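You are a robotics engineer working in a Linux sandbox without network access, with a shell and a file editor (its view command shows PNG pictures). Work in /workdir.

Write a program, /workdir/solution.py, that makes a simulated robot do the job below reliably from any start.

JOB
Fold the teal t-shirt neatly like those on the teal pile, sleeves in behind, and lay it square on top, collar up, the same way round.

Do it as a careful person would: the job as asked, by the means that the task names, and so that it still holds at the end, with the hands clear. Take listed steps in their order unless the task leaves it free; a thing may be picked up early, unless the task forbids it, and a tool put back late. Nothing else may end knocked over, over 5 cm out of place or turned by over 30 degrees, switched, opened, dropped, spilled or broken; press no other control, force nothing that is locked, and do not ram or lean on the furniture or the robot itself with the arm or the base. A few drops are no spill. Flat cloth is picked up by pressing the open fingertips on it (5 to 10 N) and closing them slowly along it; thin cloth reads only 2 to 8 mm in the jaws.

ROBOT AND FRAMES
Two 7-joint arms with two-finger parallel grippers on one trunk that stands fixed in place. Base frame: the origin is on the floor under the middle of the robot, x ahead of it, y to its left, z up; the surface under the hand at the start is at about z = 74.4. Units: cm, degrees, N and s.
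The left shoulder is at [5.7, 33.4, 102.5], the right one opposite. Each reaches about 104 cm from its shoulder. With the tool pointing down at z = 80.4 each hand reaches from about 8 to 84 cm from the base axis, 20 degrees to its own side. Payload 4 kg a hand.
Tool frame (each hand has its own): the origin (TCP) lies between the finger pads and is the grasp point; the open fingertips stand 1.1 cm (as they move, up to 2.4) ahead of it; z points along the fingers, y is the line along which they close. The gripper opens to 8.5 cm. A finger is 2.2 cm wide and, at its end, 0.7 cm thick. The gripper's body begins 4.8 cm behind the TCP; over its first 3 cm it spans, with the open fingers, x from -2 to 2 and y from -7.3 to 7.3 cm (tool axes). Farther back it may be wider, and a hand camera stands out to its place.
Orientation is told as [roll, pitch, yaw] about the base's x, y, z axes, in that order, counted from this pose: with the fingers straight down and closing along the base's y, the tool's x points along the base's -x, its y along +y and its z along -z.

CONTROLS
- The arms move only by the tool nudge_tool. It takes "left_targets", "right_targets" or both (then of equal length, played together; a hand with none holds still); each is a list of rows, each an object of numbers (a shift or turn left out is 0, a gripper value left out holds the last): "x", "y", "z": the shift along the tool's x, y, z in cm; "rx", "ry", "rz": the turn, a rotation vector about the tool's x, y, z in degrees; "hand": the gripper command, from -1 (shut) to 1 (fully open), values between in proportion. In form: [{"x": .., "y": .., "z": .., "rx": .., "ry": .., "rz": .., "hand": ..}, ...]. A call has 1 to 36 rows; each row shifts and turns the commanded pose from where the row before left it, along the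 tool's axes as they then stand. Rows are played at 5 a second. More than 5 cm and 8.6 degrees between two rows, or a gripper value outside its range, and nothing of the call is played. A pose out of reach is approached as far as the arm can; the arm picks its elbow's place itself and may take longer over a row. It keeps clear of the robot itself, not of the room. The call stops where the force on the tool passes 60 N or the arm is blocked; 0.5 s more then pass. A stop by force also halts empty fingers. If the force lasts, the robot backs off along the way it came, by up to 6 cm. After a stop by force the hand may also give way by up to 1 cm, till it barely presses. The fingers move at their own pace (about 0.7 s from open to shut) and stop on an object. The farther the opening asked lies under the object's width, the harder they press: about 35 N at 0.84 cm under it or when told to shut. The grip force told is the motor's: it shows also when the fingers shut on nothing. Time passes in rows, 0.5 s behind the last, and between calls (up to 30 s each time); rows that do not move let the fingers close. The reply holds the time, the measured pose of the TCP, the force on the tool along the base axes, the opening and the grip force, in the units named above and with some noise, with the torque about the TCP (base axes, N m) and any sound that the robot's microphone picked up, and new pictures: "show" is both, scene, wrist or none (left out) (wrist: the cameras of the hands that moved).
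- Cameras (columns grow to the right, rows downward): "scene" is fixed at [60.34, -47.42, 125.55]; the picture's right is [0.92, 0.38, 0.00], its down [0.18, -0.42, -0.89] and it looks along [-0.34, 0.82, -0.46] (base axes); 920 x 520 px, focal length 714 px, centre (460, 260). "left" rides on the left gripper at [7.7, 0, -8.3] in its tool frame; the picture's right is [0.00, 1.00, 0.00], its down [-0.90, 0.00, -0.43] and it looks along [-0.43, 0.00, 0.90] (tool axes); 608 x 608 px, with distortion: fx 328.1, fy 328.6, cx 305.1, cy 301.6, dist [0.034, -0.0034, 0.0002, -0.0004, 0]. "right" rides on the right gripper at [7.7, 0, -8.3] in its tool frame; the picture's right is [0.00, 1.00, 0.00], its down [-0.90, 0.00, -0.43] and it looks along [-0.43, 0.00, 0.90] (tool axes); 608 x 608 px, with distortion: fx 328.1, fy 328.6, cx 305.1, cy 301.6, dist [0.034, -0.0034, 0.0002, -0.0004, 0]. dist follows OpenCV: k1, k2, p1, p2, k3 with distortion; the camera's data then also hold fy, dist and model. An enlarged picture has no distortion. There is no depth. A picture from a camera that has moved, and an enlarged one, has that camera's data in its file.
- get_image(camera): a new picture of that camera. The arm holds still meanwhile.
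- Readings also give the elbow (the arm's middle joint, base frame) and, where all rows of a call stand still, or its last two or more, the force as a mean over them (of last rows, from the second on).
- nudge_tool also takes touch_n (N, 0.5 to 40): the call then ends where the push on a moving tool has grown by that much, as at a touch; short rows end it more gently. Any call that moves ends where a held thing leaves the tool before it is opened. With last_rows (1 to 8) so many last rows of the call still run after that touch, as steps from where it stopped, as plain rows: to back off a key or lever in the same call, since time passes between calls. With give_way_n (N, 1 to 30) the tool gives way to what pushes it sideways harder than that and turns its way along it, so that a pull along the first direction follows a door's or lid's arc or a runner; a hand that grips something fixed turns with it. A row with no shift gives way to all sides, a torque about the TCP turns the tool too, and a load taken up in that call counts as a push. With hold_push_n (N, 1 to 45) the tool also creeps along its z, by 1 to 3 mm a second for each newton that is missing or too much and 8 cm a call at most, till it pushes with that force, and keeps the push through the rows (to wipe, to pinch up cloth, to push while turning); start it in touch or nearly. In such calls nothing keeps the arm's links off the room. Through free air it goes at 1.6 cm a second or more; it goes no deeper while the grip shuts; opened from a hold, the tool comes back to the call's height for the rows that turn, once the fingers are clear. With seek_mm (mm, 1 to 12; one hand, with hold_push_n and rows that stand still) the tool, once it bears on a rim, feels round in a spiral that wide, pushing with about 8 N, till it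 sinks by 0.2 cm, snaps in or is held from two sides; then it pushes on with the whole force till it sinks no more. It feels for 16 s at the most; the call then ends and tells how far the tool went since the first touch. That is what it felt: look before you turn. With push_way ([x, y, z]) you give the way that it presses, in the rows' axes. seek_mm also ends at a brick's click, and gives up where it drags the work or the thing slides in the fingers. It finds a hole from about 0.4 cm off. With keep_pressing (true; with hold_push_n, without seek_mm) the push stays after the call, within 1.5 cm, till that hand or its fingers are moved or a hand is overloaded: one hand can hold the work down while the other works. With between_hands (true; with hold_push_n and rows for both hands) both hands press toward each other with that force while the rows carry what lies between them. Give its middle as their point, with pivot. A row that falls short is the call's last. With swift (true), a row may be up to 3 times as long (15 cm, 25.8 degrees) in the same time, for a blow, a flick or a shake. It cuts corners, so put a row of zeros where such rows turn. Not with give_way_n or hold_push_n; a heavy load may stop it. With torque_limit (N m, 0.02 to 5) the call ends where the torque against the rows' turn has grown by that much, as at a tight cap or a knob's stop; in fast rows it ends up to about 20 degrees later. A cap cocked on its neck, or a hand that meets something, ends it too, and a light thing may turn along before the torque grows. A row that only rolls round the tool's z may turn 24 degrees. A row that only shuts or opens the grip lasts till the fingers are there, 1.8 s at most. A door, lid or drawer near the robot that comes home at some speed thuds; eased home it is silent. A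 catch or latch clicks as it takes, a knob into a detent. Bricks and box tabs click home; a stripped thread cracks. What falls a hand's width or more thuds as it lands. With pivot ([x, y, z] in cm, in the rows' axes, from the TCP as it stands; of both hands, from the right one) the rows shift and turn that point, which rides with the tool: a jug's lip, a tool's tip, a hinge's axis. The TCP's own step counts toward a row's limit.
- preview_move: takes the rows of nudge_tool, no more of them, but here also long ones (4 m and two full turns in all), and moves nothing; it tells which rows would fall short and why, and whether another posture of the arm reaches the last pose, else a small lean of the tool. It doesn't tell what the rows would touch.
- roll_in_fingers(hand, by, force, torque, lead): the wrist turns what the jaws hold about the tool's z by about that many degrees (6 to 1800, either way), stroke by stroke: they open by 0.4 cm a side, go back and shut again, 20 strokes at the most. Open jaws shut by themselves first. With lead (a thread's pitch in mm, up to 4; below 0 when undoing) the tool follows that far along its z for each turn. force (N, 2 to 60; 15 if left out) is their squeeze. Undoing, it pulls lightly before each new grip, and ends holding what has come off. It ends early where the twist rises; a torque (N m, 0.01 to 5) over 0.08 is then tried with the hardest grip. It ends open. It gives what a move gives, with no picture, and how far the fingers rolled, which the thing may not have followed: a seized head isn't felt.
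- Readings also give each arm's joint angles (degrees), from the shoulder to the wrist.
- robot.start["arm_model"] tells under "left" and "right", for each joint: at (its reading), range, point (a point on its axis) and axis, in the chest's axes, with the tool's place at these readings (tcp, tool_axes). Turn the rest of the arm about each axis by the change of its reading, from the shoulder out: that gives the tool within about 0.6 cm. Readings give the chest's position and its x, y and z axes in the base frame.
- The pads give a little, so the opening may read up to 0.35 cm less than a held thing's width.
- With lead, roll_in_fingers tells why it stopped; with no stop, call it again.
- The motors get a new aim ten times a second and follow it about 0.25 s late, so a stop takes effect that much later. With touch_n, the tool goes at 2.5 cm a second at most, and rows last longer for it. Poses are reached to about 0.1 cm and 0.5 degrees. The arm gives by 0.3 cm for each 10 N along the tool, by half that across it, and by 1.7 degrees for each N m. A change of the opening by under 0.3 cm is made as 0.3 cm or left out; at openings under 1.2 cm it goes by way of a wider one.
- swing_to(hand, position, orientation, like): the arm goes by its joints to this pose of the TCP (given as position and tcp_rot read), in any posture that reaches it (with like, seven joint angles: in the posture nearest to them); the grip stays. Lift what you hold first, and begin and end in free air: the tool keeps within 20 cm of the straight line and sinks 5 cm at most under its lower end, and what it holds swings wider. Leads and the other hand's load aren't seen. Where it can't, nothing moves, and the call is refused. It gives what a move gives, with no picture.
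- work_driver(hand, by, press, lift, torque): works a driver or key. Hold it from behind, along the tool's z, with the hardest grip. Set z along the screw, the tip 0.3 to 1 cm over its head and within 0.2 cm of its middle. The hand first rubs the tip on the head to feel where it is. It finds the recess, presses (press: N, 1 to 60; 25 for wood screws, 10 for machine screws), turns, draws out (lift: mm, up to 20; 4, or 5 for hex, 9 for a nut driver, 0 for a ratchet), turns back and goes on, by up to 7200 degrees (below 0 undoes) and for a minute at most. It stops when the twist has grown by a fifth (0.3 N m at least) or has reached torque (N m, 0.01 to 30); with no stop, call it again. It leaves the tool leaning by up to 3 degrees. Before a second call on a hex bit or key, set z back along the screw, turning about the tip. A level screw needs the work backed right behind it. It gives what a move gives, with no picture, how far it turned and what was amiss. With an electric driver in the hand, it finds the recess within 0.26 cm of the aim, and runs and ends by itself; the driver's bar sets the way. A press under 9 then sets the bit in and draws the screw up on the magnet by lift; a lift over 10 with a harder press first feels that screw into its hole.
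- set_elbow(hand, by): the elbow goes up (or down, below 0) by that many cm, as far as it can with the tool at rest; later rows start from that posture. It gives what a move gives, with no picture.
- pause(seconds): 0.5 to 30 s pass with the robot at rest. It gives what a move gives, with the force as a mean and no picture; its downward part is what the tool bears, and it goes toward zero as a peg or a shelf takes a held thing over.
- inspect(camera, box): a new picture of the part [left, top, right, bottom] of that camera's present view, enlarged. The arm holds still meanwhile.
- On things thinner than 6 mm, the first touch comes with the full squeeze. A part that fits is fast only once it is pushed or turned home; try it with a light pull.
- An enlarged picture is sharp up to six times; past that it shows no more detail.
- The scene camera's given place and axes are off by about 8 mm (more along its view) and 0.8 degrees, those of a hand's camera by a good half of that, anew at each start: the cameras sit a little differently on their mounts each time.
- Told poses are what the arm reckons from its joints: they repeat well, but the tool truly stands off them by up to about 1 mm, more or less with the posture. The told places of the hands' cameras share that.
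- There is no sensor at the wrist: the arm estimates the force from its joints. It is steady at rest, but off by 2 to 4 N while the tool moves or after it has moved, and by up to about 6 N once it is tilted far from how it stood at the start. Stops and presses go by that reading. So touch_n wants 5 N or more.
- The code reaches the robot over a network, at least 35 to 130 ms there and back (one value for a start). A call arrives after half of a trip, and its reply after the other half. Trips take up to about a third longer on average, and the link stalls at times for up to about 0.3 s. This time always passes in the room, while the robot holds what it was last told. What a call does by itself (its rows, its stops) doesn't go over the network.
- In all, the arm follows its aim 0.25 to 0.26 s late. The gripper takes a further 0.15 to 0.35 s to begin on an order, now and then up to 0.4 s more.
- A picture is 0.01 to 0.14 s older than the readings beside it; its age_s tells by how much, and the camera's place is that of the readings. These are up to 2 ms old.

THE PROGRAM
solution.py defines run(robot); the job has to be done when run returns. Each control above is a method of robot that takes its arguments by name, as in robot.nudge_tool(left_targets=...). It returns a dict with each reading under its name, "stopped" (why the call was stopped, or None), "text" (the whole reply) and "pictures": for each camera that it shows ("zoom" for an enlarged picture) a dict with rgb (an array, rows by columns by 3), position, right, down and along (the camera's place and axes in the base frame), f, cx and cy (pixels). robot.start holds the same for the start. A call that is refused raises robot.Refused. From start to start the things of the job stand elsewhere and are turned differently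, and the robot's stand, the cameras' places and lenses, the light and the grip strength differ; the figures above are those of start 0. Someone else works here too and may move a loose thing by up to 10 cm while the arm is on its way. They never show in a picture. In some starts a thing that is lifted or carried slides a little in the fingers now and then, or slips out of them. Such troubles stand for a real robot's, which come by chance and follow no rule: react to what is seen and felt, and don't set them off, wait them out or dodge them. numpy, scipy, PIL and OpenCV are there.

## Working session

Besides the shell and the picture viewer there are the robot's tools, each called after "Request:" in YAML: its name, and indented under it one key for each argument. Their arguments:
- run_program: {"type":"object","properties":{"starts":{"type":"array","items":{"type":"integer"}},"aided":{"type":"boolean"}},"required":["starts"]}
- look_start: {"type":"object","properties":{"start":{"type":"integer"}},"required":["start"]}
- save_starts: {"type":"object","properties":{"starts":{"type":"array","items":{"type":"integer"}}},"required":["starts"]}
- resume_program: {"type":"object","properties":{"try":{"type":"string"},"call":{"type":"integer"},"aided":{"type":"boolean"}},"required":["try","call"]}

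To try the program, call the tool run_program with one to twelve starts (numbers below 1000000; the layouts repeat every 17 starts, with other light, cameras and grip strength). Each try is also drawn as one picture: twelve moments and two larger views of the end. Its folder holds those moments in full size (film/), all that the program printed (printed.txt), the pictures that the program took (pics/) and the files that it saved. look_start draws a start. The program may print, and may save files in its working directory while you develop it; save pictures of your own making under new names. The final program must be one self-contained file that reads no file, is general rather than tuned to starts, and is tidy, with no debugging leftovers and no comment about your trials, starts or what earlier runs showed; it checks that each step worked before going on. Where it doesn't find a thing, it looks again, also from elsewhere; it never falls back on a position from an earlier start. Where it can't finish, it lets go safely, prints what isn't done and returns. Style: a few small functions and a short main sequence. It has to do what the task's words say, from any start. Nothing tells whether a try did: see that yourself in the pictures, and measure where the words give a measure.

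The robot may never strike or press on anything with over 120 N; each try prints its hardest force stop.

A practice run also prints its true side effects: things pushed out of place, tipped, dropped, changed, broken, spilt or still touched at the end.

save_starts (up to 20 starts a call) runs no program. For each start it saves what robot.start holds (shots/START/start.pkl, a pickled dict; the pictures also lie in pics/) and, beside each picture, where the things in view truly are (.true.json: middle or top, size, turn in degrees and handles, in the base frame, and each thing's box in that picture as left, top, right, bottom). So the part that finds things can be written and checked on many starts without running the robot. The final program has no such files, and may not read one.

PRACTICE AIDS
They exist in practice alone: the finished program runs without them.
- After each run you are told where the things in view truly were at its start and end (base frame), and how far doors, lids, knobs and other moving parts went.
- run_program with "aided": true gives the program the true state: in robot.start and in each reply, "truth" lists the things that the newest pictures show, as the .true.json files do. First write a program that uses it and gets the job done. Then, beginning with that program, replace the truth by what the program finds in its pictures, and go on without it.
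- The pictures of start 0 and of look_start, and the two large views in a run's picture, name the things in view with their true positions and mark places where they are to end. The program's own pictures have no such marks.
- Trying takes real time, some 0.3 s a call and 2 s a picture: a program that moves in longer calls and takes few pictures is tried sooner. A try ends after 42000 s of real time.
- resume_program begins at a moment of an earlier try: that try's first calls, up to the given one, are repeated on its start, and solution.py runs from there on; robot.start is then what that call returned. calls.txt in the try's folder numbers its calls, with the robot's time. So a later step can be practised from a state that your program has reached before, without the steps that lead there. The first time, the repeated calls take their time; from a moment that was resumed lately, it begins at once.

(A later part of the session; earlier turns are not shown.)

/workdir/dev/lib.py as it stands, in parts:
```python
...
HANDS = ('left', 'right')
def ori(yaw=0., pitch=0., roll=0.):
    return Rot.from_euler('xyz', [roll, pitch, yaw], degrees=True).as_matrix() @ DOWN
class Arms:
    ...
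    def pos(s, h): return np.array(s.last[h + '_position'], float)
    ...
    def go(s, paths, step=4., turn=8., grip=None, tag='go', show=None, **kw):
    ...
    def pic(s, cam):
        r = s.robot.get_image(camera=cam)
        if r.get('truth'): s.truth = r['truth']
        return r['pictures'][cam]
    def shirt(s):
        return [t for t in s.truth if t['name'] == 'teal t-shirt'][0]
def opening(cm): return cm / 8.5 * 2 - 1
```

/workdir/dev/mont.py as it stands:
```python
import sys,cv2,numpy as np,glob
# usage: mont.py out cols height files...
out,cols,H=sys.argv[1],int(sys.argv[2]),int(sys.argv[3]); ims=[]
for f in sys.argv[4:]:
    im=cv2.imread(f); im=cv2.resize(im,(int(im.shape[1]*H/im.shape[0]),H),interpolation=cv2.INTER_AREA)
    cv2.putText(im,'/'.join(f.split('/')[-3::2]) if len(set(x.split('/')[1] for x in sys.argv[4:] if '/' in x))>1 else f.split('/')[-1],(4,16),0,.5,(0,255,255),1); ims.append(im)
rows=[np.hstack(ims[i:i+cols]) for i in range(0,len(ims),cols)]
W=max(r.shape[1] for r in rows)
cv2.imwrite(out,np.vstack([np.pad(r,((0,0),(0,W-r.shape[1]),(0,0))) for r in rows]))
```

```bash
cd /workdir; head -12 runs/004_start8/printed.txt | cut -c1-260;  head -12 runs/004_start12/printed.txt | cut -c1-260; ls runs/004_start8/pics | grep scene.png; R=runs/004_start12/pics; python3 dev/mont.py /tmp/a.png 2 440 $R/00[1-9]_scene.png $R/01*_scene.png;  python3 dev/mont.py /tmp/b.png 2 608 $(ls runs/004_start8/pics/*_left.png | tail -1) $(ls runs/004_start12/pics/*_left.png | tail -1)
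```

```text
w0 3
go         t=2.8 l [60.15, 15.31, 77.48] [-0.1, 0.1, 20.0] F[0.5, 0.4, -0.3] w3.04 g0 | r [33.24, 5.49, 77.29] [0.0, -0.1, 19.9] F[1.0, -1.3, -0.3] w3.04 g0 | 
pinch      t=13.1 l [60.22, 15.2, 77.24] [-0.3, -0.3, 20.2] F[-1.5, 0.8, 8.3] w0.41 g11 | r [33.33, 5.62, 77.27] [0.3, -0.4, 20.0] F[1.4, 0.5, 6.5] w0.41 g14 | 
go         t=15.3 l [63.39, 5.78, 91.21] [0.0, 0.1, 20.2] F[-0.5, -0.8, -0.4] w0.41 g10 | r [36.71, -4.0, 91.51] [0.2, -0.2, 20.1] F[-0.8, 1.3, -3.2] w0.41 g14 | 
   TRUE own [[-0.2, -0.4, 10.4], [0.1, -13.8, 0.3], [30.8, -21.7, 0.3], [29.7, 0.9, 1.9]] neck [38.2 -3.3  6.6] outer [[0.1, -13.8, 0.3], [29.7, -22.4, 0.4], [39.9, -4.3, 2.2], [-0.1, -0.2, 11.5]] top 15.8 0.51 {}
go         t=19.6 l [56.65, 24.69, 77.66] [-0.1, 0.0, 20.2] F[-1.1, -1.1, 1.1] w0.41 g10 | r [29.86, 14.94, 77.64] [0.0, -0.2, 20.0] F[0.8, -2.9, 2.1] w0.41 g14 | 
   TRUE own [[0.1, 15.7, 0.2], [0.4, -4.2, 0.5], [31.2, -11.7, 0.3], [30.0, 7.4, 0.2]] neck [38.5 11.2  0.2] outer [[0.4, 19.7, 1.2], [0.4, -4.2, 0.5], [31.2, -11.7, 0.3], [36.7, 19.7, 1.3]] top 2.3 0.81 {}
open       t=21.0 l [56.67, 24.67, 77.64] [-0.1, 0.0, 20.2] F[-1.2, -0.7, 0.2] w2.52 g0 | r [29.74, 14.9, 77.54] [0.0, -0.2, 20.0] F[0.3, -1.4, -0.2] w2.52 g0 | 
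go         t=22.7 l [56.66, 24.6, 92.88] [-0.2, -0.1, 20.2] F[0.1, -0.2, 0.3] w2.52 g0 | r [29.99, 14.88, 92.88] [0.1, -0.2, 20.0] F[0.2, -0.1, -1.5] w2.52 g0 | 
   TRUE own [[0.3, 14.8, 0.2], [0.4, -4.2, 0.4], [31.2, -11.7, 0.3], [30.0, 7.3, 0.2]] neck [38.5 11.3  0.2] outer [[0.3, 19.5, 1.6], [0.4, -4.2, 0.4], [31.2, -11.7, 0.3], [37.0, 19.8, 1.0]] top 2.0 0.81 {}
go         t=24.7 l [62.32, 8.83, 77.24] [0.1, 0.1, 19.8] F[0.6, 0.4, 0.8] w2.99 g1 | r [35.57, -0.88, 77.3] [-0.1, 0.3, 20.0] F[-0.2, 0.0, -0.4] w2.99 g0 | 
pinch      t=32.9 l [62.41, 8.84, 77.26] [0.2, 0.0, 19.7] F[0.2, 0.2, 7.2] w0.41 g11 | r [35.57, -0.71, 77.26] [-0.1, -0.2, 20.0] F[0.4, 0.6, 7.8] w0.32 g38 | 
w0 4.5
go         t=3.1 l [61.9, 22.65, 77.28] [-0.1, -0.1, -3.6] F[-0.9, -0.1, 1.0] w4.51 g0 | r [33.47, 24.42, 77.38] [-0.2, 0.1, -3.3] F[-1.6, 1.8, -1.9] w4.51 g0 | 
pinch      t=12.1 l [61.98, 22.61, 77.25] [-0.3, -0.4, -3.7] F[-1.5, 1.1, 7.2] w0.43 g22 | r [33.56, 24.56, 77.32] [0.1, -0.3, -3.7] F[-0.6, 0.3, 6.9] w0.41 g7 | 
go         t=14.2 l [61.26, 12.7, 91.51] [-0.1, -0.2, -3.6] F[0.1, 0.6, 0.0] w0.43 g22 | r [32.81, 14.34, 91.37] [-0.1, -0.1, -3.6] F[1.1, 0.5, -0.6] w0.41 g6 | 
   TRUE own [[0.2, -0.3, 10.2], [-0.0, -12.2, 0.2], [30.4, -21.0, 0.3], [30.9, 0.1, 2.6]] neck [38.3 -3.1  7.5] outer [[-0.0, -12.2, 0.2], [29.4, -21.8, 0.3], [39.9, -4.1, 2.9], [0.6, 0.0, 12.5]] top 16.2 0.48 {}
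go         t=18.4 l [62.59, 32.59, 77.68] [0.0, -0.2, -3.6] F[-0.9, -2.1, 3.4] w0.43 g22 | r [34.15, 34.42, 77.72] [0.1, 0.0, -3.6] F[2.0, -0.5, 1.6] w0.41 g7 | 
   TRUE own [[0.3, 15.9, 0.2], [0.2, -3.1, 0.3], [30.8, -11.2, 0.4], [30.4, 8.5, 0.2]] neck [38.4 11.8  0.2] outer [[0.2, -3.1, 0.3], [30.8, -11.2, 0.4], [39.8, 16.8, 0.6], [0.6, 19.4, 0.2]] top 2.6 0.79 {}
open       t=19.6 l [62.58, 32.6, 77.54] [0.0, -0.1, -3.6] F[0.1, 0.1, 1.1] w2.52 g0 | r [34.04, 34.44, 77.62] [0.1, -0.1, -3.6] F[1.7, 0.2, -0.2] w2.52 g0 | 
go         t=21.5 l [62.56, 32.61, 85.36] [0.0, -0.2, -3.6] F[-0.1, -0.1, 0.7] w2.52 g0 | r [33.99, 34.23, 82.67] [0.3, -0.2, -3.6] F[0.6, 1.2, -1.8] w2.52 g0 | 
   TRUE own [[0.5, 15.1, 0.2], [0.2, -3.1, 0.2], [30.8, -11.2, 0.4], [30.4, 8.0, 0.2]] neck [38.4 11.6  0.2] outer [[0.2, -3.1, 0.2], [30.8, -11.2, 0.4], [37.0, 20.0, 1.3], [0.8, 20.4, 1.0]] top 2.2 0.8 {}
go         t=24.1 l [61.37, 16.28, 77.38] [0.2, 0.3, -3.7] F[0.7, -0.6, 0.3] w4.51 g0 | r [33.07, 18.07, 77.43] [0.1, 0.0, -3.7] F[0.1, 0.6, 0.5] w4.51 g0 | 
pinch      t=33.7 l [61.57, 16.28, 77.24] [0.1, 0.0, -3.5] F[-2.2, 0.0, 7.8] w0.36 g22 | r [33.12, 18.19, 77.34] [0.3, 0.0, -3.6] F[-0.2, 0.2, 7.1] w0.53 g4 | 
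000_scene.png
004_scene.png
005_scene.png
007_scene.png
011_scene.png
012_scene.png
014_scene.png
015_scene.png
```

View /tmp/a.png

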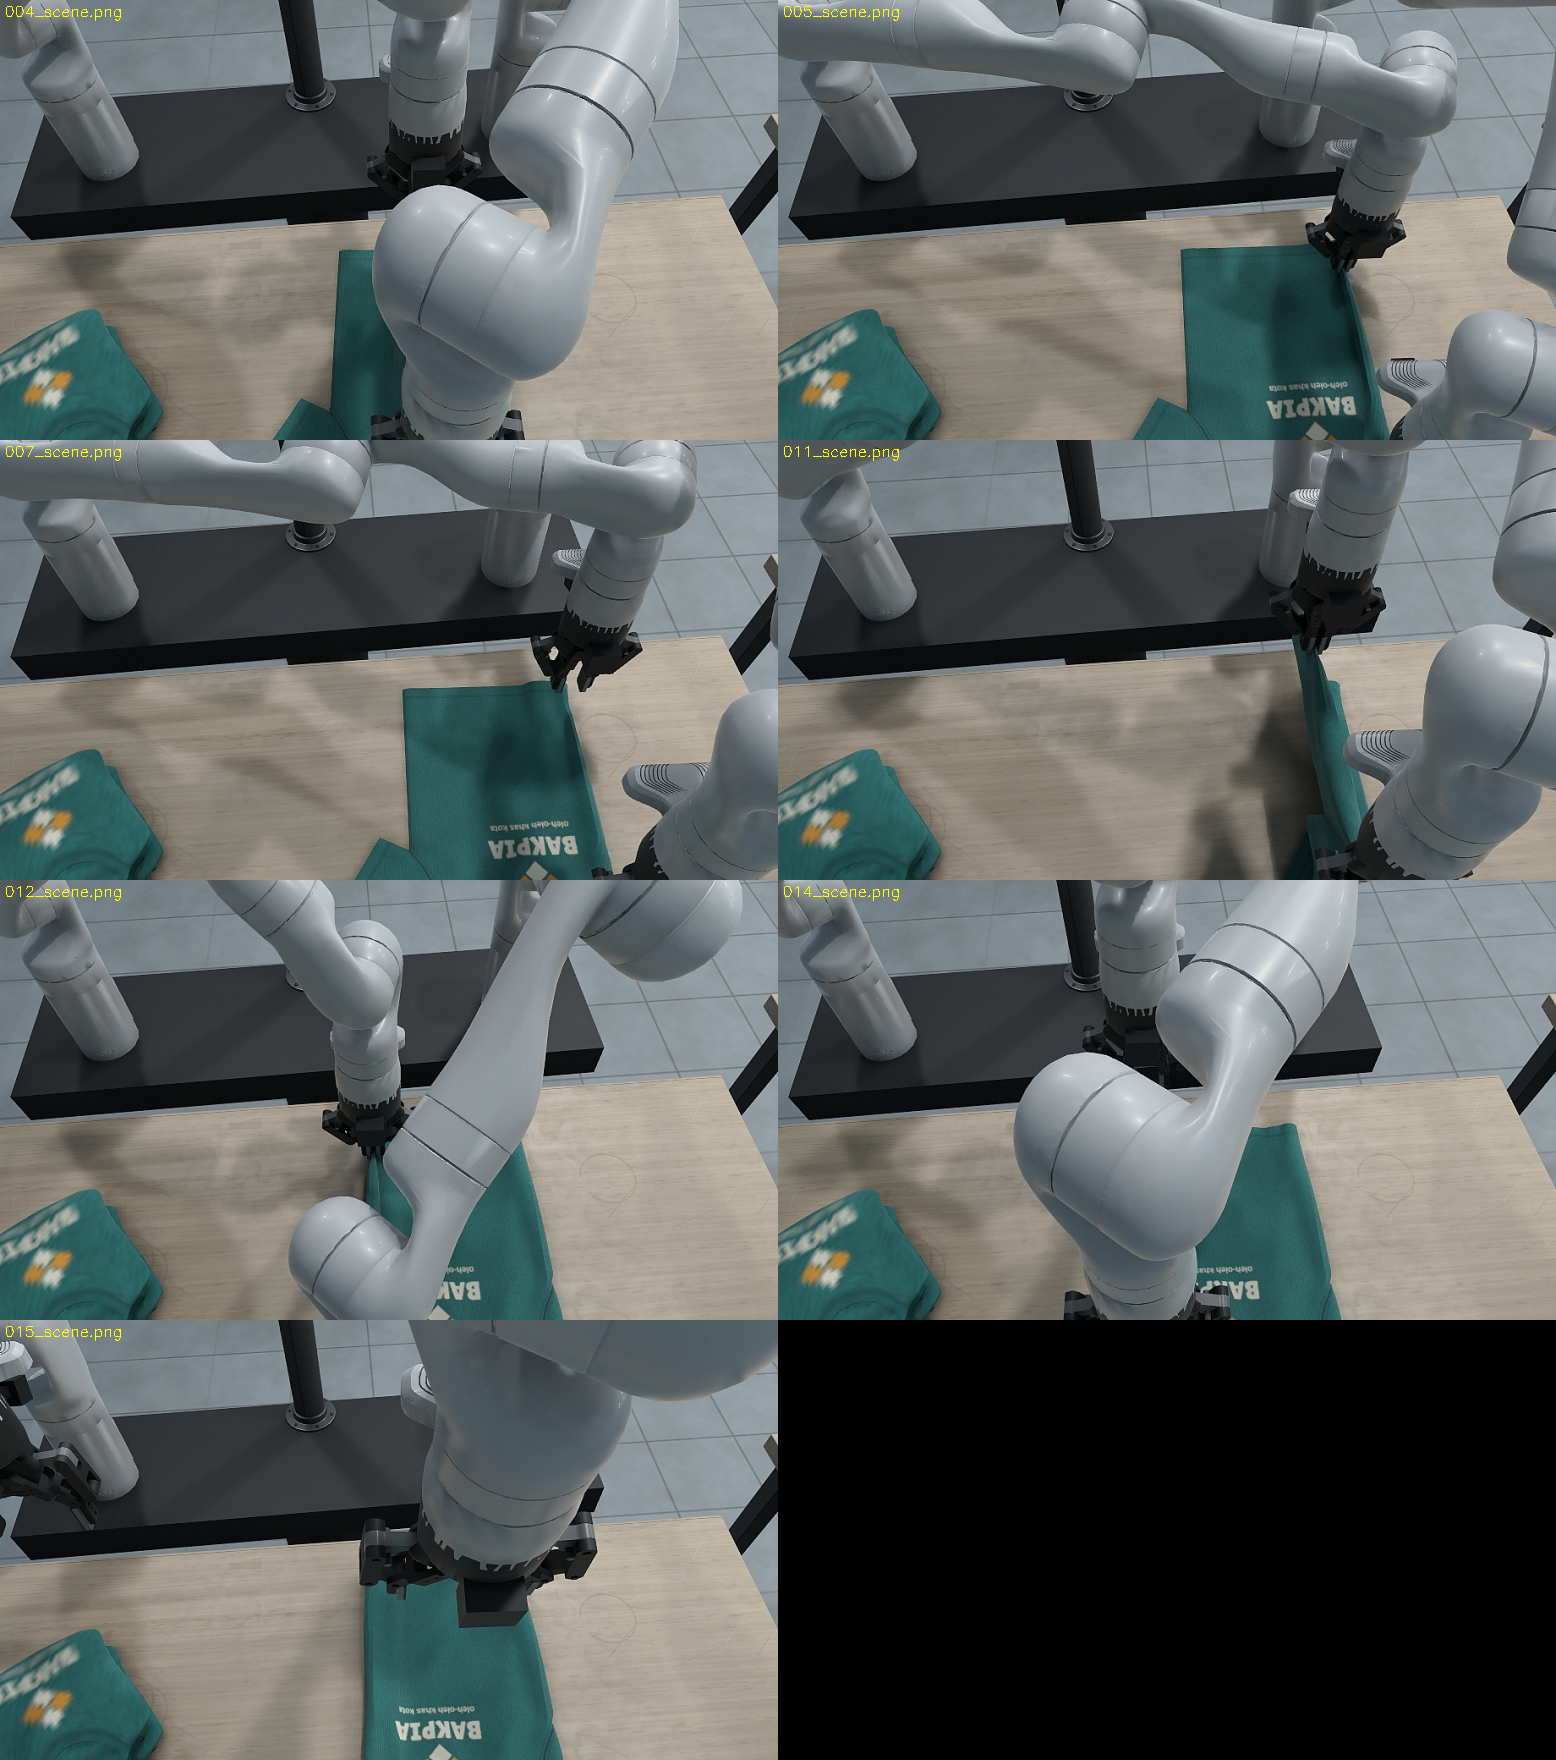

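View /tmp/b.png

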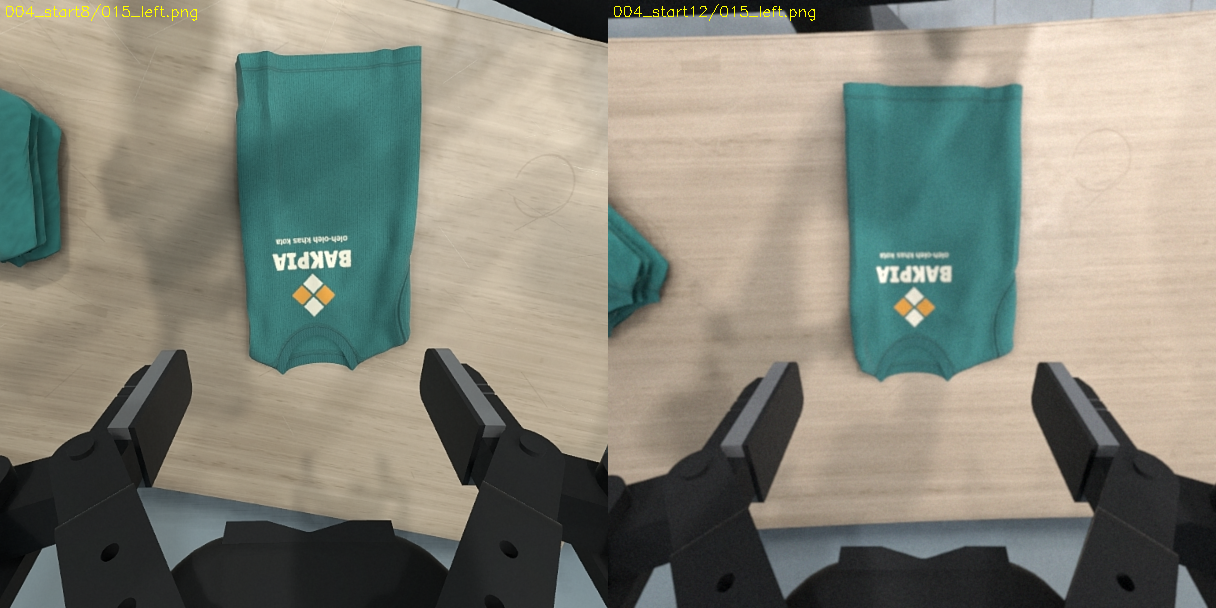

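```bash
cd /workdir; cat > dev/lib2.py <<'E'
Z = np.array([0, 0, 1.])
SH = {'left': np.array([6, 33, 102.5]), 'right': np.array([6, -33, 102.5])}
def stretch(h, p, R): return np.linalg.norm(p - 31 * R[:, 2] - SH[h])
def frame(A):
    sh = A.shirt(); c = np.array(sh['own_corners']); hem = (c[0] + c[1]) / 2
    u = np.array(sh['neck']) - hem; u[2] = 0; u /= np.linalg.norm(u); v = np.array([-u[1], u[0], 0])
    hem[2] -= 0.25
    return hem, u, v, np.degrees(np.arctan2(u[1], u[0]))
def tell(A, F):
    hem, u, v, _ = F; sh = A.shirt(); M = np.array([u, v, Z])
    print('   TRUE own', ((np.array(sh['own_corners']) - hem) @ M.T).round(1).tolist(), 'neck', (M @ (sh['neck'] - hem)).round(1), 'outer', ((np.array(sh['corners']) - hem) @ M.T).round(1).tolist(), 'top %.1f' % (sh['top_z'] - hem[2]), sh['lies_open'])
def pinch(A, hands, w0, push=7, show=None, **kw):
    n = int(w0 / 1.0) + 1
    rows = [{}] * 2 + [{'hand': opening(w)} for w in np.linspace(w0, 0, n)[1:]] + [{}]
    k = {'show': show} if show else {}
    return A.rows('pinch', **{h + '_targets': rows for h in hands}, hold_push_n=push, **k, **kw)
def side(A, F, s, v0, w0, end=-1.3):
    hem, u, v, yaw = F
    def cost(far, near): return max(stretch(h, hem + a * u + (v0 + s * b) * v + c * Z, ori(yaw)) for h, a in ((far, 32.5), (near, 4)) for b, c in ((0, 6), (-14, 16)))
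    far, near = min((HANDS, HANDS[::-1]), key=lambda p: cost(*p)); print('far', far, cost(far, near))
    far, near = A.pair = getattr(A, 'pair', (far, near))
    P = {far: hem + 32.5 * u + v0 * v, near: hem + 4 * u + v0 * v}
    A.go({h: [(P[h] + 8 * Z, ori(yaw)), (P[h] + 2.8 * Z, None)] for h in HANDS}, grip=opening(w0))
    pinch(A, HANDS, w0)
    def way(*pts): return {h: [(P[h] + s * a * v + (2.4 + b) * Z, None) for a, b in pts] for h in HANDS}
    A.go(way((-3, 4), (-14, 14.5)), step=2.5)
    A.go(way((-7, 5.5), (end, 0.6)), step=1.5)
    A.rows('open', **{h + '_targets': [{'hand': opening(2.5)}] for h in HANDS})
    A.go(way((end, 7)), step=3, show='scene'); tell(A, F)
def pile(A):
    t = max([t for t in A.robot.start['truth'] + A.truth if t['name'].startswith('folded')][::-1], key=lambda t: t['centre'][2])
    a = t['yaw'] + 90; c = np.array(t['centre']); c[2] = t['foot_top_z'][1]
    u = np.array([np.cos(np.radians(a)), np.sin(np.radians(a)), 0]); return c, u, np.array([-u[1], u[0], 0]), a
E
cat > dev/e3.py <<'E'
def half(A, F, n, w0=4):
    hem, u, v, yaw = F
    S = {'left': 1, 'right': -1}
    P = {h: hem + 19.5 * u + (n + 6.5 * S[h]) * v for h in HANDS}
    A.go({h: [(A.pos(h) + 14 * S[h] * v + 5 * Z, None), (P[h] + 12 * S[h] * v + 14 * Z, ori(yaw))] for h in HANDS}, grip=opening(w0))
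    A.rows('roll', **{h + '_targets': [{'rz': -22.5 * S[h]}] * 12 for h in HANDS})
    A.go({h: [(P[h] + 12 * S[h] * v + 10 * Z, ori(yaw - 90 * S[h], -18)), (P[h] + 8 * Z, None), (P[h] + 3.6 * Z, None)] for h in HANDS})
    pinch(A, HANDS, w0, show='both', push_way=[-.31, 0, .95]); tell(A, F)
    def way(*pts): return {h: [(P[h] + a * u + (2.6 + b) * Z, None) for a, b in pts] for h in HANDS}
    A.go(way((2, 5), (7, 14), (13, 20.5)), step=2.5, show='both'); tell(A, F)
    A.go(way((3, 9), (-8, 1.5)), step=1.5, show='both'); tell(A, F)
    A.rows('open', **{h + '_targets': [{'hand': opening(3)}] for h in HANDS})
    A.go(way((-8, 12)), step=3, show='both'); tell(A, F)
def run(robot):
    A = Arms(robot); F = frame(A); hem, u, v, yaw = F
    mode = min({-9.2: 'b', -0.8: 'a', 1.4: 'c', 16.7: 'a2'}.items(), key=lambda k: abs(k[0] - yaw))[1]
    print('mode', mode)
    side(A, F, 1, 9, 3.5, 0)
    n = (A.shirt()['neck'] - hem) @ v
    side(A, F, -1, n - 9, 3.5)
    n = (A.shirt()['neck'] - hem) @ v
    G = pile(A); c, pu, pv, pa = G
    if mode[0] == 'a':
        w0 = 8.5 if mode == 'a' else 5
        P = hem + 19.5 * u + n * v
        A.go({'left': [(A.pos('left') + 25 * v + 8 * Z, None), (P + 30 * v + 22 * Z, ori(yaw, 0, -45))]})
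        A.go({'right': [(P + 8 * Z, ori(yaw - 90)), (P + 2.8 * Z, None)]}, grip=opening(w0))
        pinch(A, ['right'], w0, show='both'); A.pic('left')
        A.go({'right': [(P + a * u + (2.4 + b) * Z, None) for a, b in ((2, 5), (5, 12))]}, step=2.5, show='both'); A.pic('left'); tell(A, F)
        A.go({'right': [(P + a * u + (2.4 + b) * Z, None) for a, b in ((9, 20), (5, 29))]}, step=2.5, show='both'); A.pic('left'); tell(A, F)
        A.go({'right': [(c + 11 * pu + 24 * Z, ori(pa - 90))]}, step=2.5, turn=5, show='both'); tell(A, G)
        A.go({'right': [(c + 1 * pu + 12 * Z, None), (c - 9 * pu + 4 * Z, None)]}, step=1.5, show='both'); tell(A, G)
        A.rows('open', right_targets=[{'hand': opening(4)}])
        A.go({'right': [(c - 9 * pu + 14 * Z, None), (c + 20 * Z, ori(pa, 20))]}, show='both', grip=1); tell(A, G)
    else:
        half(A, F, n, 4 if mode == 'b' else 6)
E
cat dev/lib.py dev/lib2.py dev/e3.py > solution.py
```

```text
(no output)
```

Request:
run_program:
  starts: [6,7,9,16]
  aided: true

```text
start 6: the program ran to its end; ended at 71 s after 20 calls; force stops 0; side effects: none; picture: runs/005_start6/film.png
truly, at the start (base frame, cm): teal t-shirt middle [53.7, 4.9, 74.0], its own corners (two of the hem, then the upper outer ends) [[35.9, 23.0, 73.9], [31.1, -6.7, 74.0], [60.0, -19.5, 74.0], [67.3, 26.0, 74.0]], the middle of its top edge [71.5, 2.0, 73.9], 100% lying open; folded teal t-shirt middle [44.8, -43.7, 78.8], turned -84.0 degrees; folded teal t-shirt middle [44.7, -44.0, 76.8], turned -83.0 degrees; folded teal t-shirt middle [45.2, -43.4, 74.7], turned -85.0 degrees
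truly, at the end (base frame, cm): teal t-shirt middle [52.2, 6.3, 75.3], its own corners (two of the hem, then the upper outer ends) [[60.3, 11.1, 74.6], [55.6, -0.6, 74.1], [57.4, 4.3, 74.8], [56.3, 5.3, 75.6]], the middle of its top edge [62.1, 4.9, 73.9], 31% lying open
0 g0 | 
go         t=37.8 l [64.62, -2.91, 83.05] [-0.1, -0.1, -9.2] F[0.9, 0.4, -2.2] w2.50 g0 | r [36.54, 1.63, 83.16] [0.1, 0.2, -9.2] F[0.0, -1.2, 0.5] w2.50 g0 | 
   TRUE own [[0.4, 4.8, 0.2], [2.5, -6.8, 0.2], [31.1, 4.0, 0.6], [29.2, -2.4, 0.1]] neck [38.1  0.4  0.6] outer [[1.6, -8.1, 1.4], [36.9, -6.8, 0.5], [36.5, 9.4, 0.1], [0.8, 10.2, 0.9]] top 2.7 0.54
go         t=41.0 l [55.81, 23.68, 87.81] [0.2, 0.0, -9.2] F[0.3, 1.2, -2.0] w4.00 g0 | r [49.85, -12.83, 87.66] [-0.1, 0.0, -9.2] F[-0.1, -2.7, -0.5] w3.97 g0 | 
roll       t=46.0 l [55.77, 23.74, 87.74] [0.1, -0.1, -99.2] F[0.7, 0.0, 0.2] w4.00 g0 | r [49.88, -12.79, 87.69] [0.0, 0.2, 80.9] F[0.9, -2.1, 0.4] w3.97 g0 | 
go         t=48.5 l [53.84, 12.06, 77.3] [-0.1, -17.9, -99.1] F[0.4, 0.6, -0.6] w4.00 g0 | r [51.78, -0.88, 77.28] [-0.2, -18.1, 80.6] F[-1.0, -2.2, 0.9] w4.00 g0 | 
pinch      t=61.0 l [53.76, 11.11, 76.67] [0.0, -18.2, -99.1] F[-1.4, 1.4, 7.5] w0.64 g24 | r [51.91, -0.31, 76.71] [-0.4, -18.3, 80.6] F[-1.7, -4.9, 4.8] w0.45 g13 | 
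   TRUE own [[2.1, 5.3, 0.2], [4.0, -7.1, 0.2], [30.0, 4.2, 0.6], [28.8, -2.4, 0.1]] neck [36.9  1.   0.2] outer [[3.1, -8.1, 1.7], [35.9, -7.5, 0.8], [34.6, 9.9, 1.6], [2.8, 10.4, 1.2]] top 2.8 0.49
go         t=64.0 l [66.68, 9.74, 96.17] [-0.3, -17.8, -99.1] F[-0.1, 1.2, -2.0] w0.61 g22 | r [64.7, -2.94, 96.49] [0.0, -18.1, 80.8] F[-0.6, -2.1, 0.5] w0.45 g12 | 
   TRUE own [[31.5, 6.8, 2.3], [32.1, -4.8, 3.3], [32.8, -0.1, 6.8], [31.2, 0.5, 6.8]] neck [35.8  0.8  2.4] outer [[27.9, -6.2, 3.8], [38.9, -7.7, 5.4], [37.2, 10.2, 5.1], [28.2, 9.4, 3.4]] top 21.9 0.14
go         t=68.6 l [46.03, 13.17, 77.82] [-0.1, -17.9, -99.1] F[1.4, -0.5, 0.2] w0.61 g23 | r [43.88, 0.4, 77.89] [-0.2, -18.3, 80.8] F[0.8, -3.3, 2.0] w0.45 g13 | 
   TRUE own [[25.6, 7.2, 1.2], [22.8, -5.4, 0.5], [24.1, -0.1, 1.4], [22.7, 0.8, 1.9]] neck [28.5  1.3  0.2] outer [[11.3, -7.6, 2.3], [27.8, -8.2, 1.7], [26.6, 11.5, 2.5], [10.9, 9.4, 1.0]] top 3.8 0.29
open       t=69.8 l [46.04, 13.16, 77.84] [-0.1, -17.9, -99.1] F[1.1, -0.5, -0.6] w3.01 g0 | r [43.88, 0.41, 77.9] [-0.1, -18.3, 80.8] F[0.5, -3.8, 1.2] w3.04 g0 | 
go         t=71.3 l [45.94, 13.14, 88.29] [0.0, -17.9, -99.1] F[0.9, 0.9, -1.2] w3.01 g0 | r [43.89, 0.33, 88.3] [-0.2, -18.3, 80.8] F[0.0, -4.2, -2.5] w3.04 g0 | 
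   TRUE own [[26.0, 7.2, 0.9], [23.2, -5.1, 0.4], [24.2, 0.0, 1.1], [23.0, 0.8, 1.9]] neck [28.8  1.4  0.2] outer [[11.0, -7.7, 2.1], [28.2, -8.2, 1.3], [27.1, 11.7, 1.5], [10.6, 9.5, 2.0]] top 3.8 0.31

start 7: the program ran to its end; ended at 72 s after 24 calls; force stops 0; side effects: none; picture: runs/005_start7/film.png
truly, at the start (base frame, cm): teal t-shirt middle [51.3, 8.4, 74.8], its own corners (two of the hem, then the upper outer ends) [[31.0, 23.7, 74.8], [30.6, -6.4, 74.9], [61.1, -14.8, 74.9], [61.7, 31.3, 74.9]], the middle of its top edge [69.3, 8.1, 74.8], 100% lying open; folded teal t-shirt middle [43.4, -35.9, 79.7], turned -127.0 degrees; folded teal t-shirt middle [42.3, -36.1, 77.6], turned -126.0 degrees; folded teal t-shirt middle [43.1, -35.8, 75.6], turned -129.0 degrees
truly, at the end (base frame, cm): teal t-shirt middle [41.2, -34.7, 82.6], its own corners (two of the hem, then the upper outer ends) [[46.3, -36.6, 80.8], [44.5, -43.6, 80.9], [45.0, -32.8, 84.0], [40.7, -37.3, 82.2]], the middle of its top edge [48.4, -38.9, 82.9], 27% lying open; folded teal t-shirt middle [43.4, -35.9, 79.7], turned -127.0 degrees; folded teal t-shirt middle [42.3, -36.1, 77.6], turned -126.0 degrees; folded teal t-shirt middle [43.1, -35.8, 75.6], turned -129.0 degrees
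p 2.3 0.55
go         t=41.4 l [50.75, 39.14, 96.38] [-45.3, -0.1, -0.6] F[1.0, 0.0, 1.3] w2.52 g0 | r [34.64, 2.81, 83.92] [0.3, 0.2, -0.8] F[-1.2, 0.6, -0.1] w2.48 g0 | 
go         t=44.9 l [50.75, 39.16, 96.38] [-45.3, -0.1, -0.6] F[1.5, 0.3, 1.4] w2.52 g0 | r [50.44, 9.11, 77.45] [0.3, -0.4, -90.7] F[-0.6, 0.4, 0.2] w8.47 g0 | 
pinch      t=51.1 l [50.74, 39.16, 96.39] [-45.3, -0.1, -0.6] F[1.5, 0.3, 1.5] w2.52 g0 | r [50.56, 9.25, 77.56] [0.9, 0.0, -90.9] F[1.1, 0.1, 7.4] w0.43 g29 | 
go         t=52.9 l [50.75, 39.16, 96.38] [-45.3, -0.1, -0.6] F[1.6, 0.4, 1.4] w2.52 g0 | r [55.26, 8.89, 88.44] [0.2, 0.0, -90.9] F[-2.7, 0.8, -1.1] w0.43 g30 | 
   TRUE own [[9.8, 5.2, 0.2], [10.4, -3.3, 0.2], [26.2, 4.1, 3.1], [23.6, -1.7, 3.7]] neck [33.1  0.7  0.2] outer [[10.2, 7.4, 0.3], [10.1, -4.6, 1.2], [33.2, -6.9, 1.3], [32.8, 8.7, 0.6]] top 14.3 0.29
go         t=57.0 l [50.75, 39.16, 96.37] [-45.3, -0.1, -0.6] F[1.7, 0.0, 2.2] w2.52 g0 | r [55.37, 9.24, 105.99] [0.2, -0.2, -90.7] F[-0.9, 0.3, -0.4] w0.43 g30 | 
   TRUE own [[17.0, 2.4, 8.9], [18.0, -4.0, 10.0], [26.0, 4.1, 20.4], [23.8, -1.8, 21.5]] neck [24.5  0.6 14.1] outer [[16.3, 2.0, 9.8], [17.4, -3.6, 10.8], [30.2, -3.9, 27.1], [29.0, 8.7, 15.0]] top 31.8 0.13
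go         t=62.0 l [50.74, 39.16, 96.38] [-45.3, -0.1, -0.6] F[1.1, -0.1, 1.8] w2.52 g0 | r [52.04, -42.54, 104.68] [0.2, 0.1, -127.2] F[-1.1, 2.4, -0.3] w0.40 g30 | 
   TRUE own [[4.8, -0.7, 1.0], [6.7, -5.9, 2.1], [12.8, 3.4, 13.0], [10.8, -2.7, 13.9]] neck [12.1 -0.1  6.6] outer [[4.5, -2.2, 2.6], [12.7, -8.9, 11.6], [16.2, 7.8, 8.0], [10.2, 8.2, 18.6]] top 24.4 0.13
go         t=66.6 l [50.74, 39.16, 96.38] [-45.3, -0.1, -0.6] F[1.1, 0.0, 1.9] w2.52 g0 | r [36.06, -30.56, 84.78] [0.1, 0.0, -127.0] F[0.4, -0.5, 1.4] w0.43 g30 | 
   TRUE own [[2.7, 1.2, 0.1], [5.4, -5.5, 0.2], [-1.0, 3.2, 3.3], [-1.8, -2.8, 1.5]] neck [5.3 0.5 2.6] outer [[-8.0, -8.4, 3.4], [5.6, -6.9, 2.8], [4.1, 9.1, 2.2], [-8.6, 7.9, 1.5]] top 6.5 0.24
open       t=68.0 l [50.74, 39.16, 96.38] [-45.3, -0.1, -0.6] F[1.0, -0.1, 1.9] w2.52 g0 | r [36.13, -30.56, 84.83] [0.1, 0.1, -127.0] F[-0.7, 0.2, 0.2] w4.00 g0 | 
go         t=71.5 l [50.74, 39.16, 96.38] [-45.3, -0.1, -0.6] F[1.2, -0.1, 1.9] w2.52 g0 | r [43.48, -35.96, 100.69] [-0.2, 20.3, -37.3] F[-1.0, 1.0, -0.1] w8.52 g0 | 
   TRUE own [[2.7, 1.2, 0.1], [5.5, -5.5, 0.2], [-0.6, 3.4, 3.3], [-1.3, -2.7, 1.5]] neck [5.8 0.6 2.2] outer [[-8.7, -8.8, 2.1], [5.7, -7.6, 1.6], [4.3, 9.2, 0.9], [-8.4, 8.0, 1.5]] top 5.4 0.27

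start 9: the program ran to its end; ended at 51 s after 20 calls; force stops 0; side effects: none; picture: runs/005_start9/film.png
truly, at the start (base frame, cm): teal t-shirt middle [50.6, 12.6, 73.2], its own corners (two of the hem, then the upper outer ends) [[29.7, 27.1, 73.2], [30.4, -3.0, 73.3], [61.2, -10.2, 73.3], [60.1, 35.8, 73.3]], the middle of its top edge [68.6, 13.0, 73.2], 100% lying open; folded teal t-shirt middle [49.1, -27.7, 78.1], turned -68.0 degrees; folded teal t-shirt middle [49.1, -28.0, 76.0], turned -67.0 degrees; folded teal t-shirt middle [49.4, -27.2, 74.0], turned -70.0 degrees
truly, at the end (base frame, cm): teal t-shirt middle [50.8, 12.2, 73.5], its own corners (two of the hem, then the upper outer ends) [[30.3, 17.6, 73.2], [30.7, -1.2, 73.2], [61.6, -8.2, 73.2], [60.6, 25.5, 73.1]], the middle of its top edge [68.6, 15.0, 73.2], 81% lying open; folded teal t-shirt middle [49.1, -27.7, 78.1], turned -68.0 degrees; folded teal t-shirt middle [49.4, -27.2, 74.0], turned -70.0 degrees; folded teal t-shirt middle [49.1, -28.0, 76.0], turned -67.0 degrees
.0] w2.48 g0 | 
go         t=30.1 l [62.6, 8.91, 79.09] [0.2, 0.0, 1.3] F[-0.7, 1.3, 1.9] w2.48 g0 | r [34.19, 8.31, 77.6] [0.0, 0.1, 1.1] F[-1.4, 1.0, 0.9] w2.48 g0 | 
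   TRUE own [[0.4, 5.5, 0.2], [0.3, -13.3, 0.2], [31.0, -21.0, 0.2], [30.9, 12.7, 0.1]] neck [38.6  2.   0.2] outer [[0.3, -13.3, 0.2], [31.0, -21.0, 0.2], [37.0, 9.6, 0.8], [0.6, 10.1, 0.2]] top 2.3 0.81
go         t=33.3 l [49.01, 32.98, 87.08] [0.1, 0.0, 1.3] F[-0.4, 1.1, 1.7] w6.00 g0 | r [49.97, -3.93, 87.01] [0.2, -0.1, 1.7] F[-0.1, -0.9, 1.4] w6.00 g0 | 
roll       t=36.6 l [48.9, 33.16, 87.13] [-0.4, 0.2, 64.8] F[0.3, 1.2, 1.8] w6.00 g0 | r [50.02, -3.9, 86.96] [0.0, 0.0, -65.8] F[-0.2, -0.3, 1.8] w6.00 g0 | 
go         t=41.6 l [49.0, 33.03, 82.95] [-0.1, -17.7, -88.5] F[-0.2, -0.7, 2.1] w6.00 g0 | r [49.94, -4.01, 83.28] [1.5, -17.5, 80.7] F[-0.7, 0.7, 1.6] w6.00 g0 | 
pinch      t=45.4 l [49.05, 32.19, 81.87] [-0.2, -17.7, -88.6] F[0.4, 0.6, 3.5] w0.00 g21 | r [50.02, -3.06, 82.01] [1.6, -17.4, 80.7] F[0.7, 0.8, 2.2] w0.00 g21 | 
   TRUE own [[0.4, 5.5, 0.2], [0.3, -13.3, 0.2], [31.0, -21.0, 0.2], [30.9, 12.7, 0.1]] neck [38.6  2.   0.2] outer [[0.3, -13.3, 0.2], [31.0, -21.0, 0.2], [37.0, 9.6, 0.8], [0.6, 10.1, 0.2]] top 2.3 0.81
go         t=47.1 l [51.32, 21.03, 80.51] [-0.3, -17.6, -88.6] F[0.7, -0.4, 1.6] w0.00 g21 | r [51.37, 5.84, 80.93] [1.5, -17.5, 80.6] F[1.0, 0.0, 1.7] w0.00 g21 | 
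   TRUE own [[0.4, 5.5, 0.2], [0.3, -13.3, 0.2], [31.0, -21.0, 0.2], [30.9, 12.7, 0.1]] neck [38.6  2.   0.2] outer [[0.3, -13.3, 0.2], [31.0, -21.0, 0.2], [37.0, 9.6, 0.8], [0.6, 10.1, 0.2]] top 2.3 0.81
go         t=47.9 l [51.72, 21.11, 81.92] [-0.2, -17.7, -88.6] F[-0.1, -0.2, 1.0] w0.00 g21 | r [51.47, 6.12, 81.44] [1.6, -17.5, 80.1] F[1.0, -0.1, 0.9] w0.00 g21 | 
   TRUE own [[0.4, 5.5, 0.2], [0.3, -13.3, 0.2], [31.0, -21.0, 0.2], [30.9, 12.7, 0.1]] neck [38.6  2.   0.2] outer [[0.3, -13.3, 0.2], [31.0, -21.0, 0.2], [37.0, 9.6, 0.8], [0.6, 10.1, 0.2]] top 2.3 0.81
open       t=49.8 l [51.72, 21.11, 81.92] [-0.2, -17.8, -88.6] F[-0.3, -0.3, 1.0] w2.99 g0 | r [51.47, 6.11, 81.44] [1.5, -17.5, 80.1] F[0.8, -0.2, 0.9] w2.99 g0 | 
go         t=51.4 l [41.24, 20.75, 87.6] [-0.1, -17.8, -88.6] F[2.1, 0.2, 3.0] w2.99 g0 | r [41.64, 7.78, 87.57] [1.4, -17.5, 80.1] F[0.6, 0.6, 1.6] w2.99 g0 | 
   TRUE own [[0.4, 5.5, 0.2], [0.3, -13.3, 0.2], [31.0, -21.0, 0.2], [30.9, 12.7, 0.1]] neck [38.6  2.   0.2] outer [[0.3, -13.3, 0.2], [31.0, -21.0, 0.2], [37.0, 9.6, 0.8], [0.6, 10.1, 0.2]] top 2.3 0.81

start 16: the program ran to its end; ended at 43 s after 24 calls; force stops 0; side effects: none; picture: runs/005_start16/film.png
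truly, at the start (base frame, cm): teal t-shirt middle [53.3, -6.3, 73.7], its own corners (two of the hem, then the upper outer ends) [[29.3, 2.2, 73.7], [38.1, -26.6, 73.8], [69.7, -25.4, 73.8], [56.3, 18.7, 73.8]], the middle of its top edge [70.6, -1.1, 73.7], 100% lying open; folded teal t-shirt middle [44.2, -49.6, 78.6], turned -70.0 degrees; folded teal t-shirt middle [44.2, -50.0, 76.5], turned -69.0 degrees; folded teal t-shirt middle [44.5, -49.1, 74.5], turned -71.0 degrees
truly, at the end (base frame, cm): teal t-shirt middle [53.3, -6.3, 73.7], its own corners (two of the hem, then the upper outer ends) [[29.3, 2.2, 73.7], [38.1, -26.6, 73.8], [69.7, -25.4, 73.8], [56.3, 18.7, 73.8]], the middle of its top edge [70.6, -1.1, 73.7], 100% lying open; folded teal t-shirt middle [44.2, -49.6, 78.6], turned -70.0 degrees; folded teal t-shirt middle [44.2, -50.0, 76.5], turned -69.0 degrees; folded teal t-shirt middle [44.5, -49.1, 74.5], turned -71.0 degrees
15, 95.5] [-44.9, -0.1, 16.8] F[-1.3, 0.4, -1.2] w2.48 g0 | r [62.82, -6.87, 81.78] [0.0, 0.0, 13.2] F[0.2, 0.3, -1.4] w2.48 g0 | 
go         t=23.4 l [43.67, 22.15, 95.5] [-44.9, -0.1, 16.8] F[-1.2, 0.8, -1.1] w2.48 g0 | r [60.02, -6.8, 81.68] [-0.1, 0.0, -10.5] F[-1.1, 0.8, -1.0] w5.00 g0 | 
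pinch      t=26.8 l [43.67, 22.15, 95.5] [-44.9, 0.0, 16.8] F[-1.4, 0.9, -1.0] w2.48 g0 | r [60.05, -6.8, 79.35] [-0.2, 0.1, -10.5] F[0.5, -1.4, -0.9] w0.00 g26 | 
go         t=29.4 l [43.67, 22.15, 95.51] [-44.9, -0.1, 16.8] F[-1.0, 0.7, -0.9] w2.48 g0 | r [56.87, -5.12, 87.87] [-0.2, 0.0, -9.6] F[-0.9, -0.9, -0.8] w0.00 g26 | 
   TRUE own [[-0.1, 15.1, 0.2], [0.1, -15.1, 0.3], [30.7, -23.0, 0.3], [30.5, 23.1, 0.3]] neck [38.5 -0.   0.2] outer [[-0.1, 15.1, 0.2], [0.1, -15.1, 0.3], [30.7, -23.0, 0.3], [30.5, 23.1, 0.3]] top 0.9 1.0
go         t=30.2 l [43.67, 22.15, 95.5] [-44.9, 0.0, 16.8] F[-1.0, 0.6, -0.8] w2.48 g0 | r [56.86, -5.11, 87.84] [-0.2, 0.0, -9.6] F[-0.8, -0.8, -0.9] w0.00 g25 | 
   TRUE own [[-0.1, 15.1, 0.2], [0.1, -15.1, 0.3], [30.7, -23.0, 0.3], [30.5, 23.1, 0.3]] neck [38.5 -0.   0.2] outer [[-0.1, 15.1, 0.2], [0.1, -15.1, 0.3], [30.7, -23.0, 0.3], [30.5, 23.1, 0.3]] top 0.9 1.0
go         t=33.4 l [43.67, 22.14, 95.5] [-44.9, 0.0, 16.8] F[-1.0, 0.7, -0.8] w2.48 g0 | r [55.01, -33.6, 98.73] [0.5, -0.1, -51.2] F[-0.9, -1.5, -0.5] w0.00 g26 | 
   TRUE own [[3.7, 53.8, -5.9], [2.1, 23.7, -5.8], [32.2, 14.0, -5.8], [34.7, 60.0, -5.8]] neck [41.4 36.5 -5.9] outer [[3.7, 53.8, -5.9], [2.1, 23.7, -5.8], [32.2, 14.0, -5.8], [34.7, 60.0, -5.8]] top -5.2 1.0
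go         t=38.6 l [43.67, 22.14, 95.51] [-44.9, 0.0, 16.8] F[-1.1, 0.4, -0.5] w2.48 g0 | r [35.68, -52.65, 83.66] [0.5, -0.1, -51.1] F[0.9, 0.3, -0.8] w0.00 g26 | 
   TRUE own [[3.7, 53.8, -5.9], [2.1, 23.7, -5.8], [32.2, 14.0, -5.8], [34.7, 60.0, -5.8]] neck [41.4 36.5 -5.9] outer [[3.7, 53.8, -5.9], [2.1, 23.7, -5.8], [32.2, 14.0, -5.8], [34.7, 60.0, -5.8]] top -5.2 1.0
open       t=40.0 l [43.67, 22.15, 95.5] [-44.9, 0.0, 16.8] F[-1.1, 0.5, -0.6] w2.48 g0 | r [35.7, -52.64, 83.66] [0.2, 0.0, -51.2] F[1.1, 0.8, -1.0] w4.01 g0 | 
go         t=43.1 l [43.66, 22.15, 95.51] [-44.9, -0.1, 16.8] F[-1.1, 1.0, -0.4] w2.48 g0 | r [44.21, -49.56, 99.56] [-0.1, 19.9, 19.8] F[-2.0, 2.3, 1.0] w8.53 g0 | 
   TRUE own [[3.7, 53.8, -5.9], [2.1, 23.7, -5.8], [32.2, 14.0, -5.8], [34.7, 60.0, -5.8]] neck [41.4 36.5 -5.9] outer [[3.7, 53.8, -5.9], [2.1, 23.7, -5.8], [32.2, 14.0, -5.8], [34.7, 60.0, -5.8]] top -5.2 1.0
```

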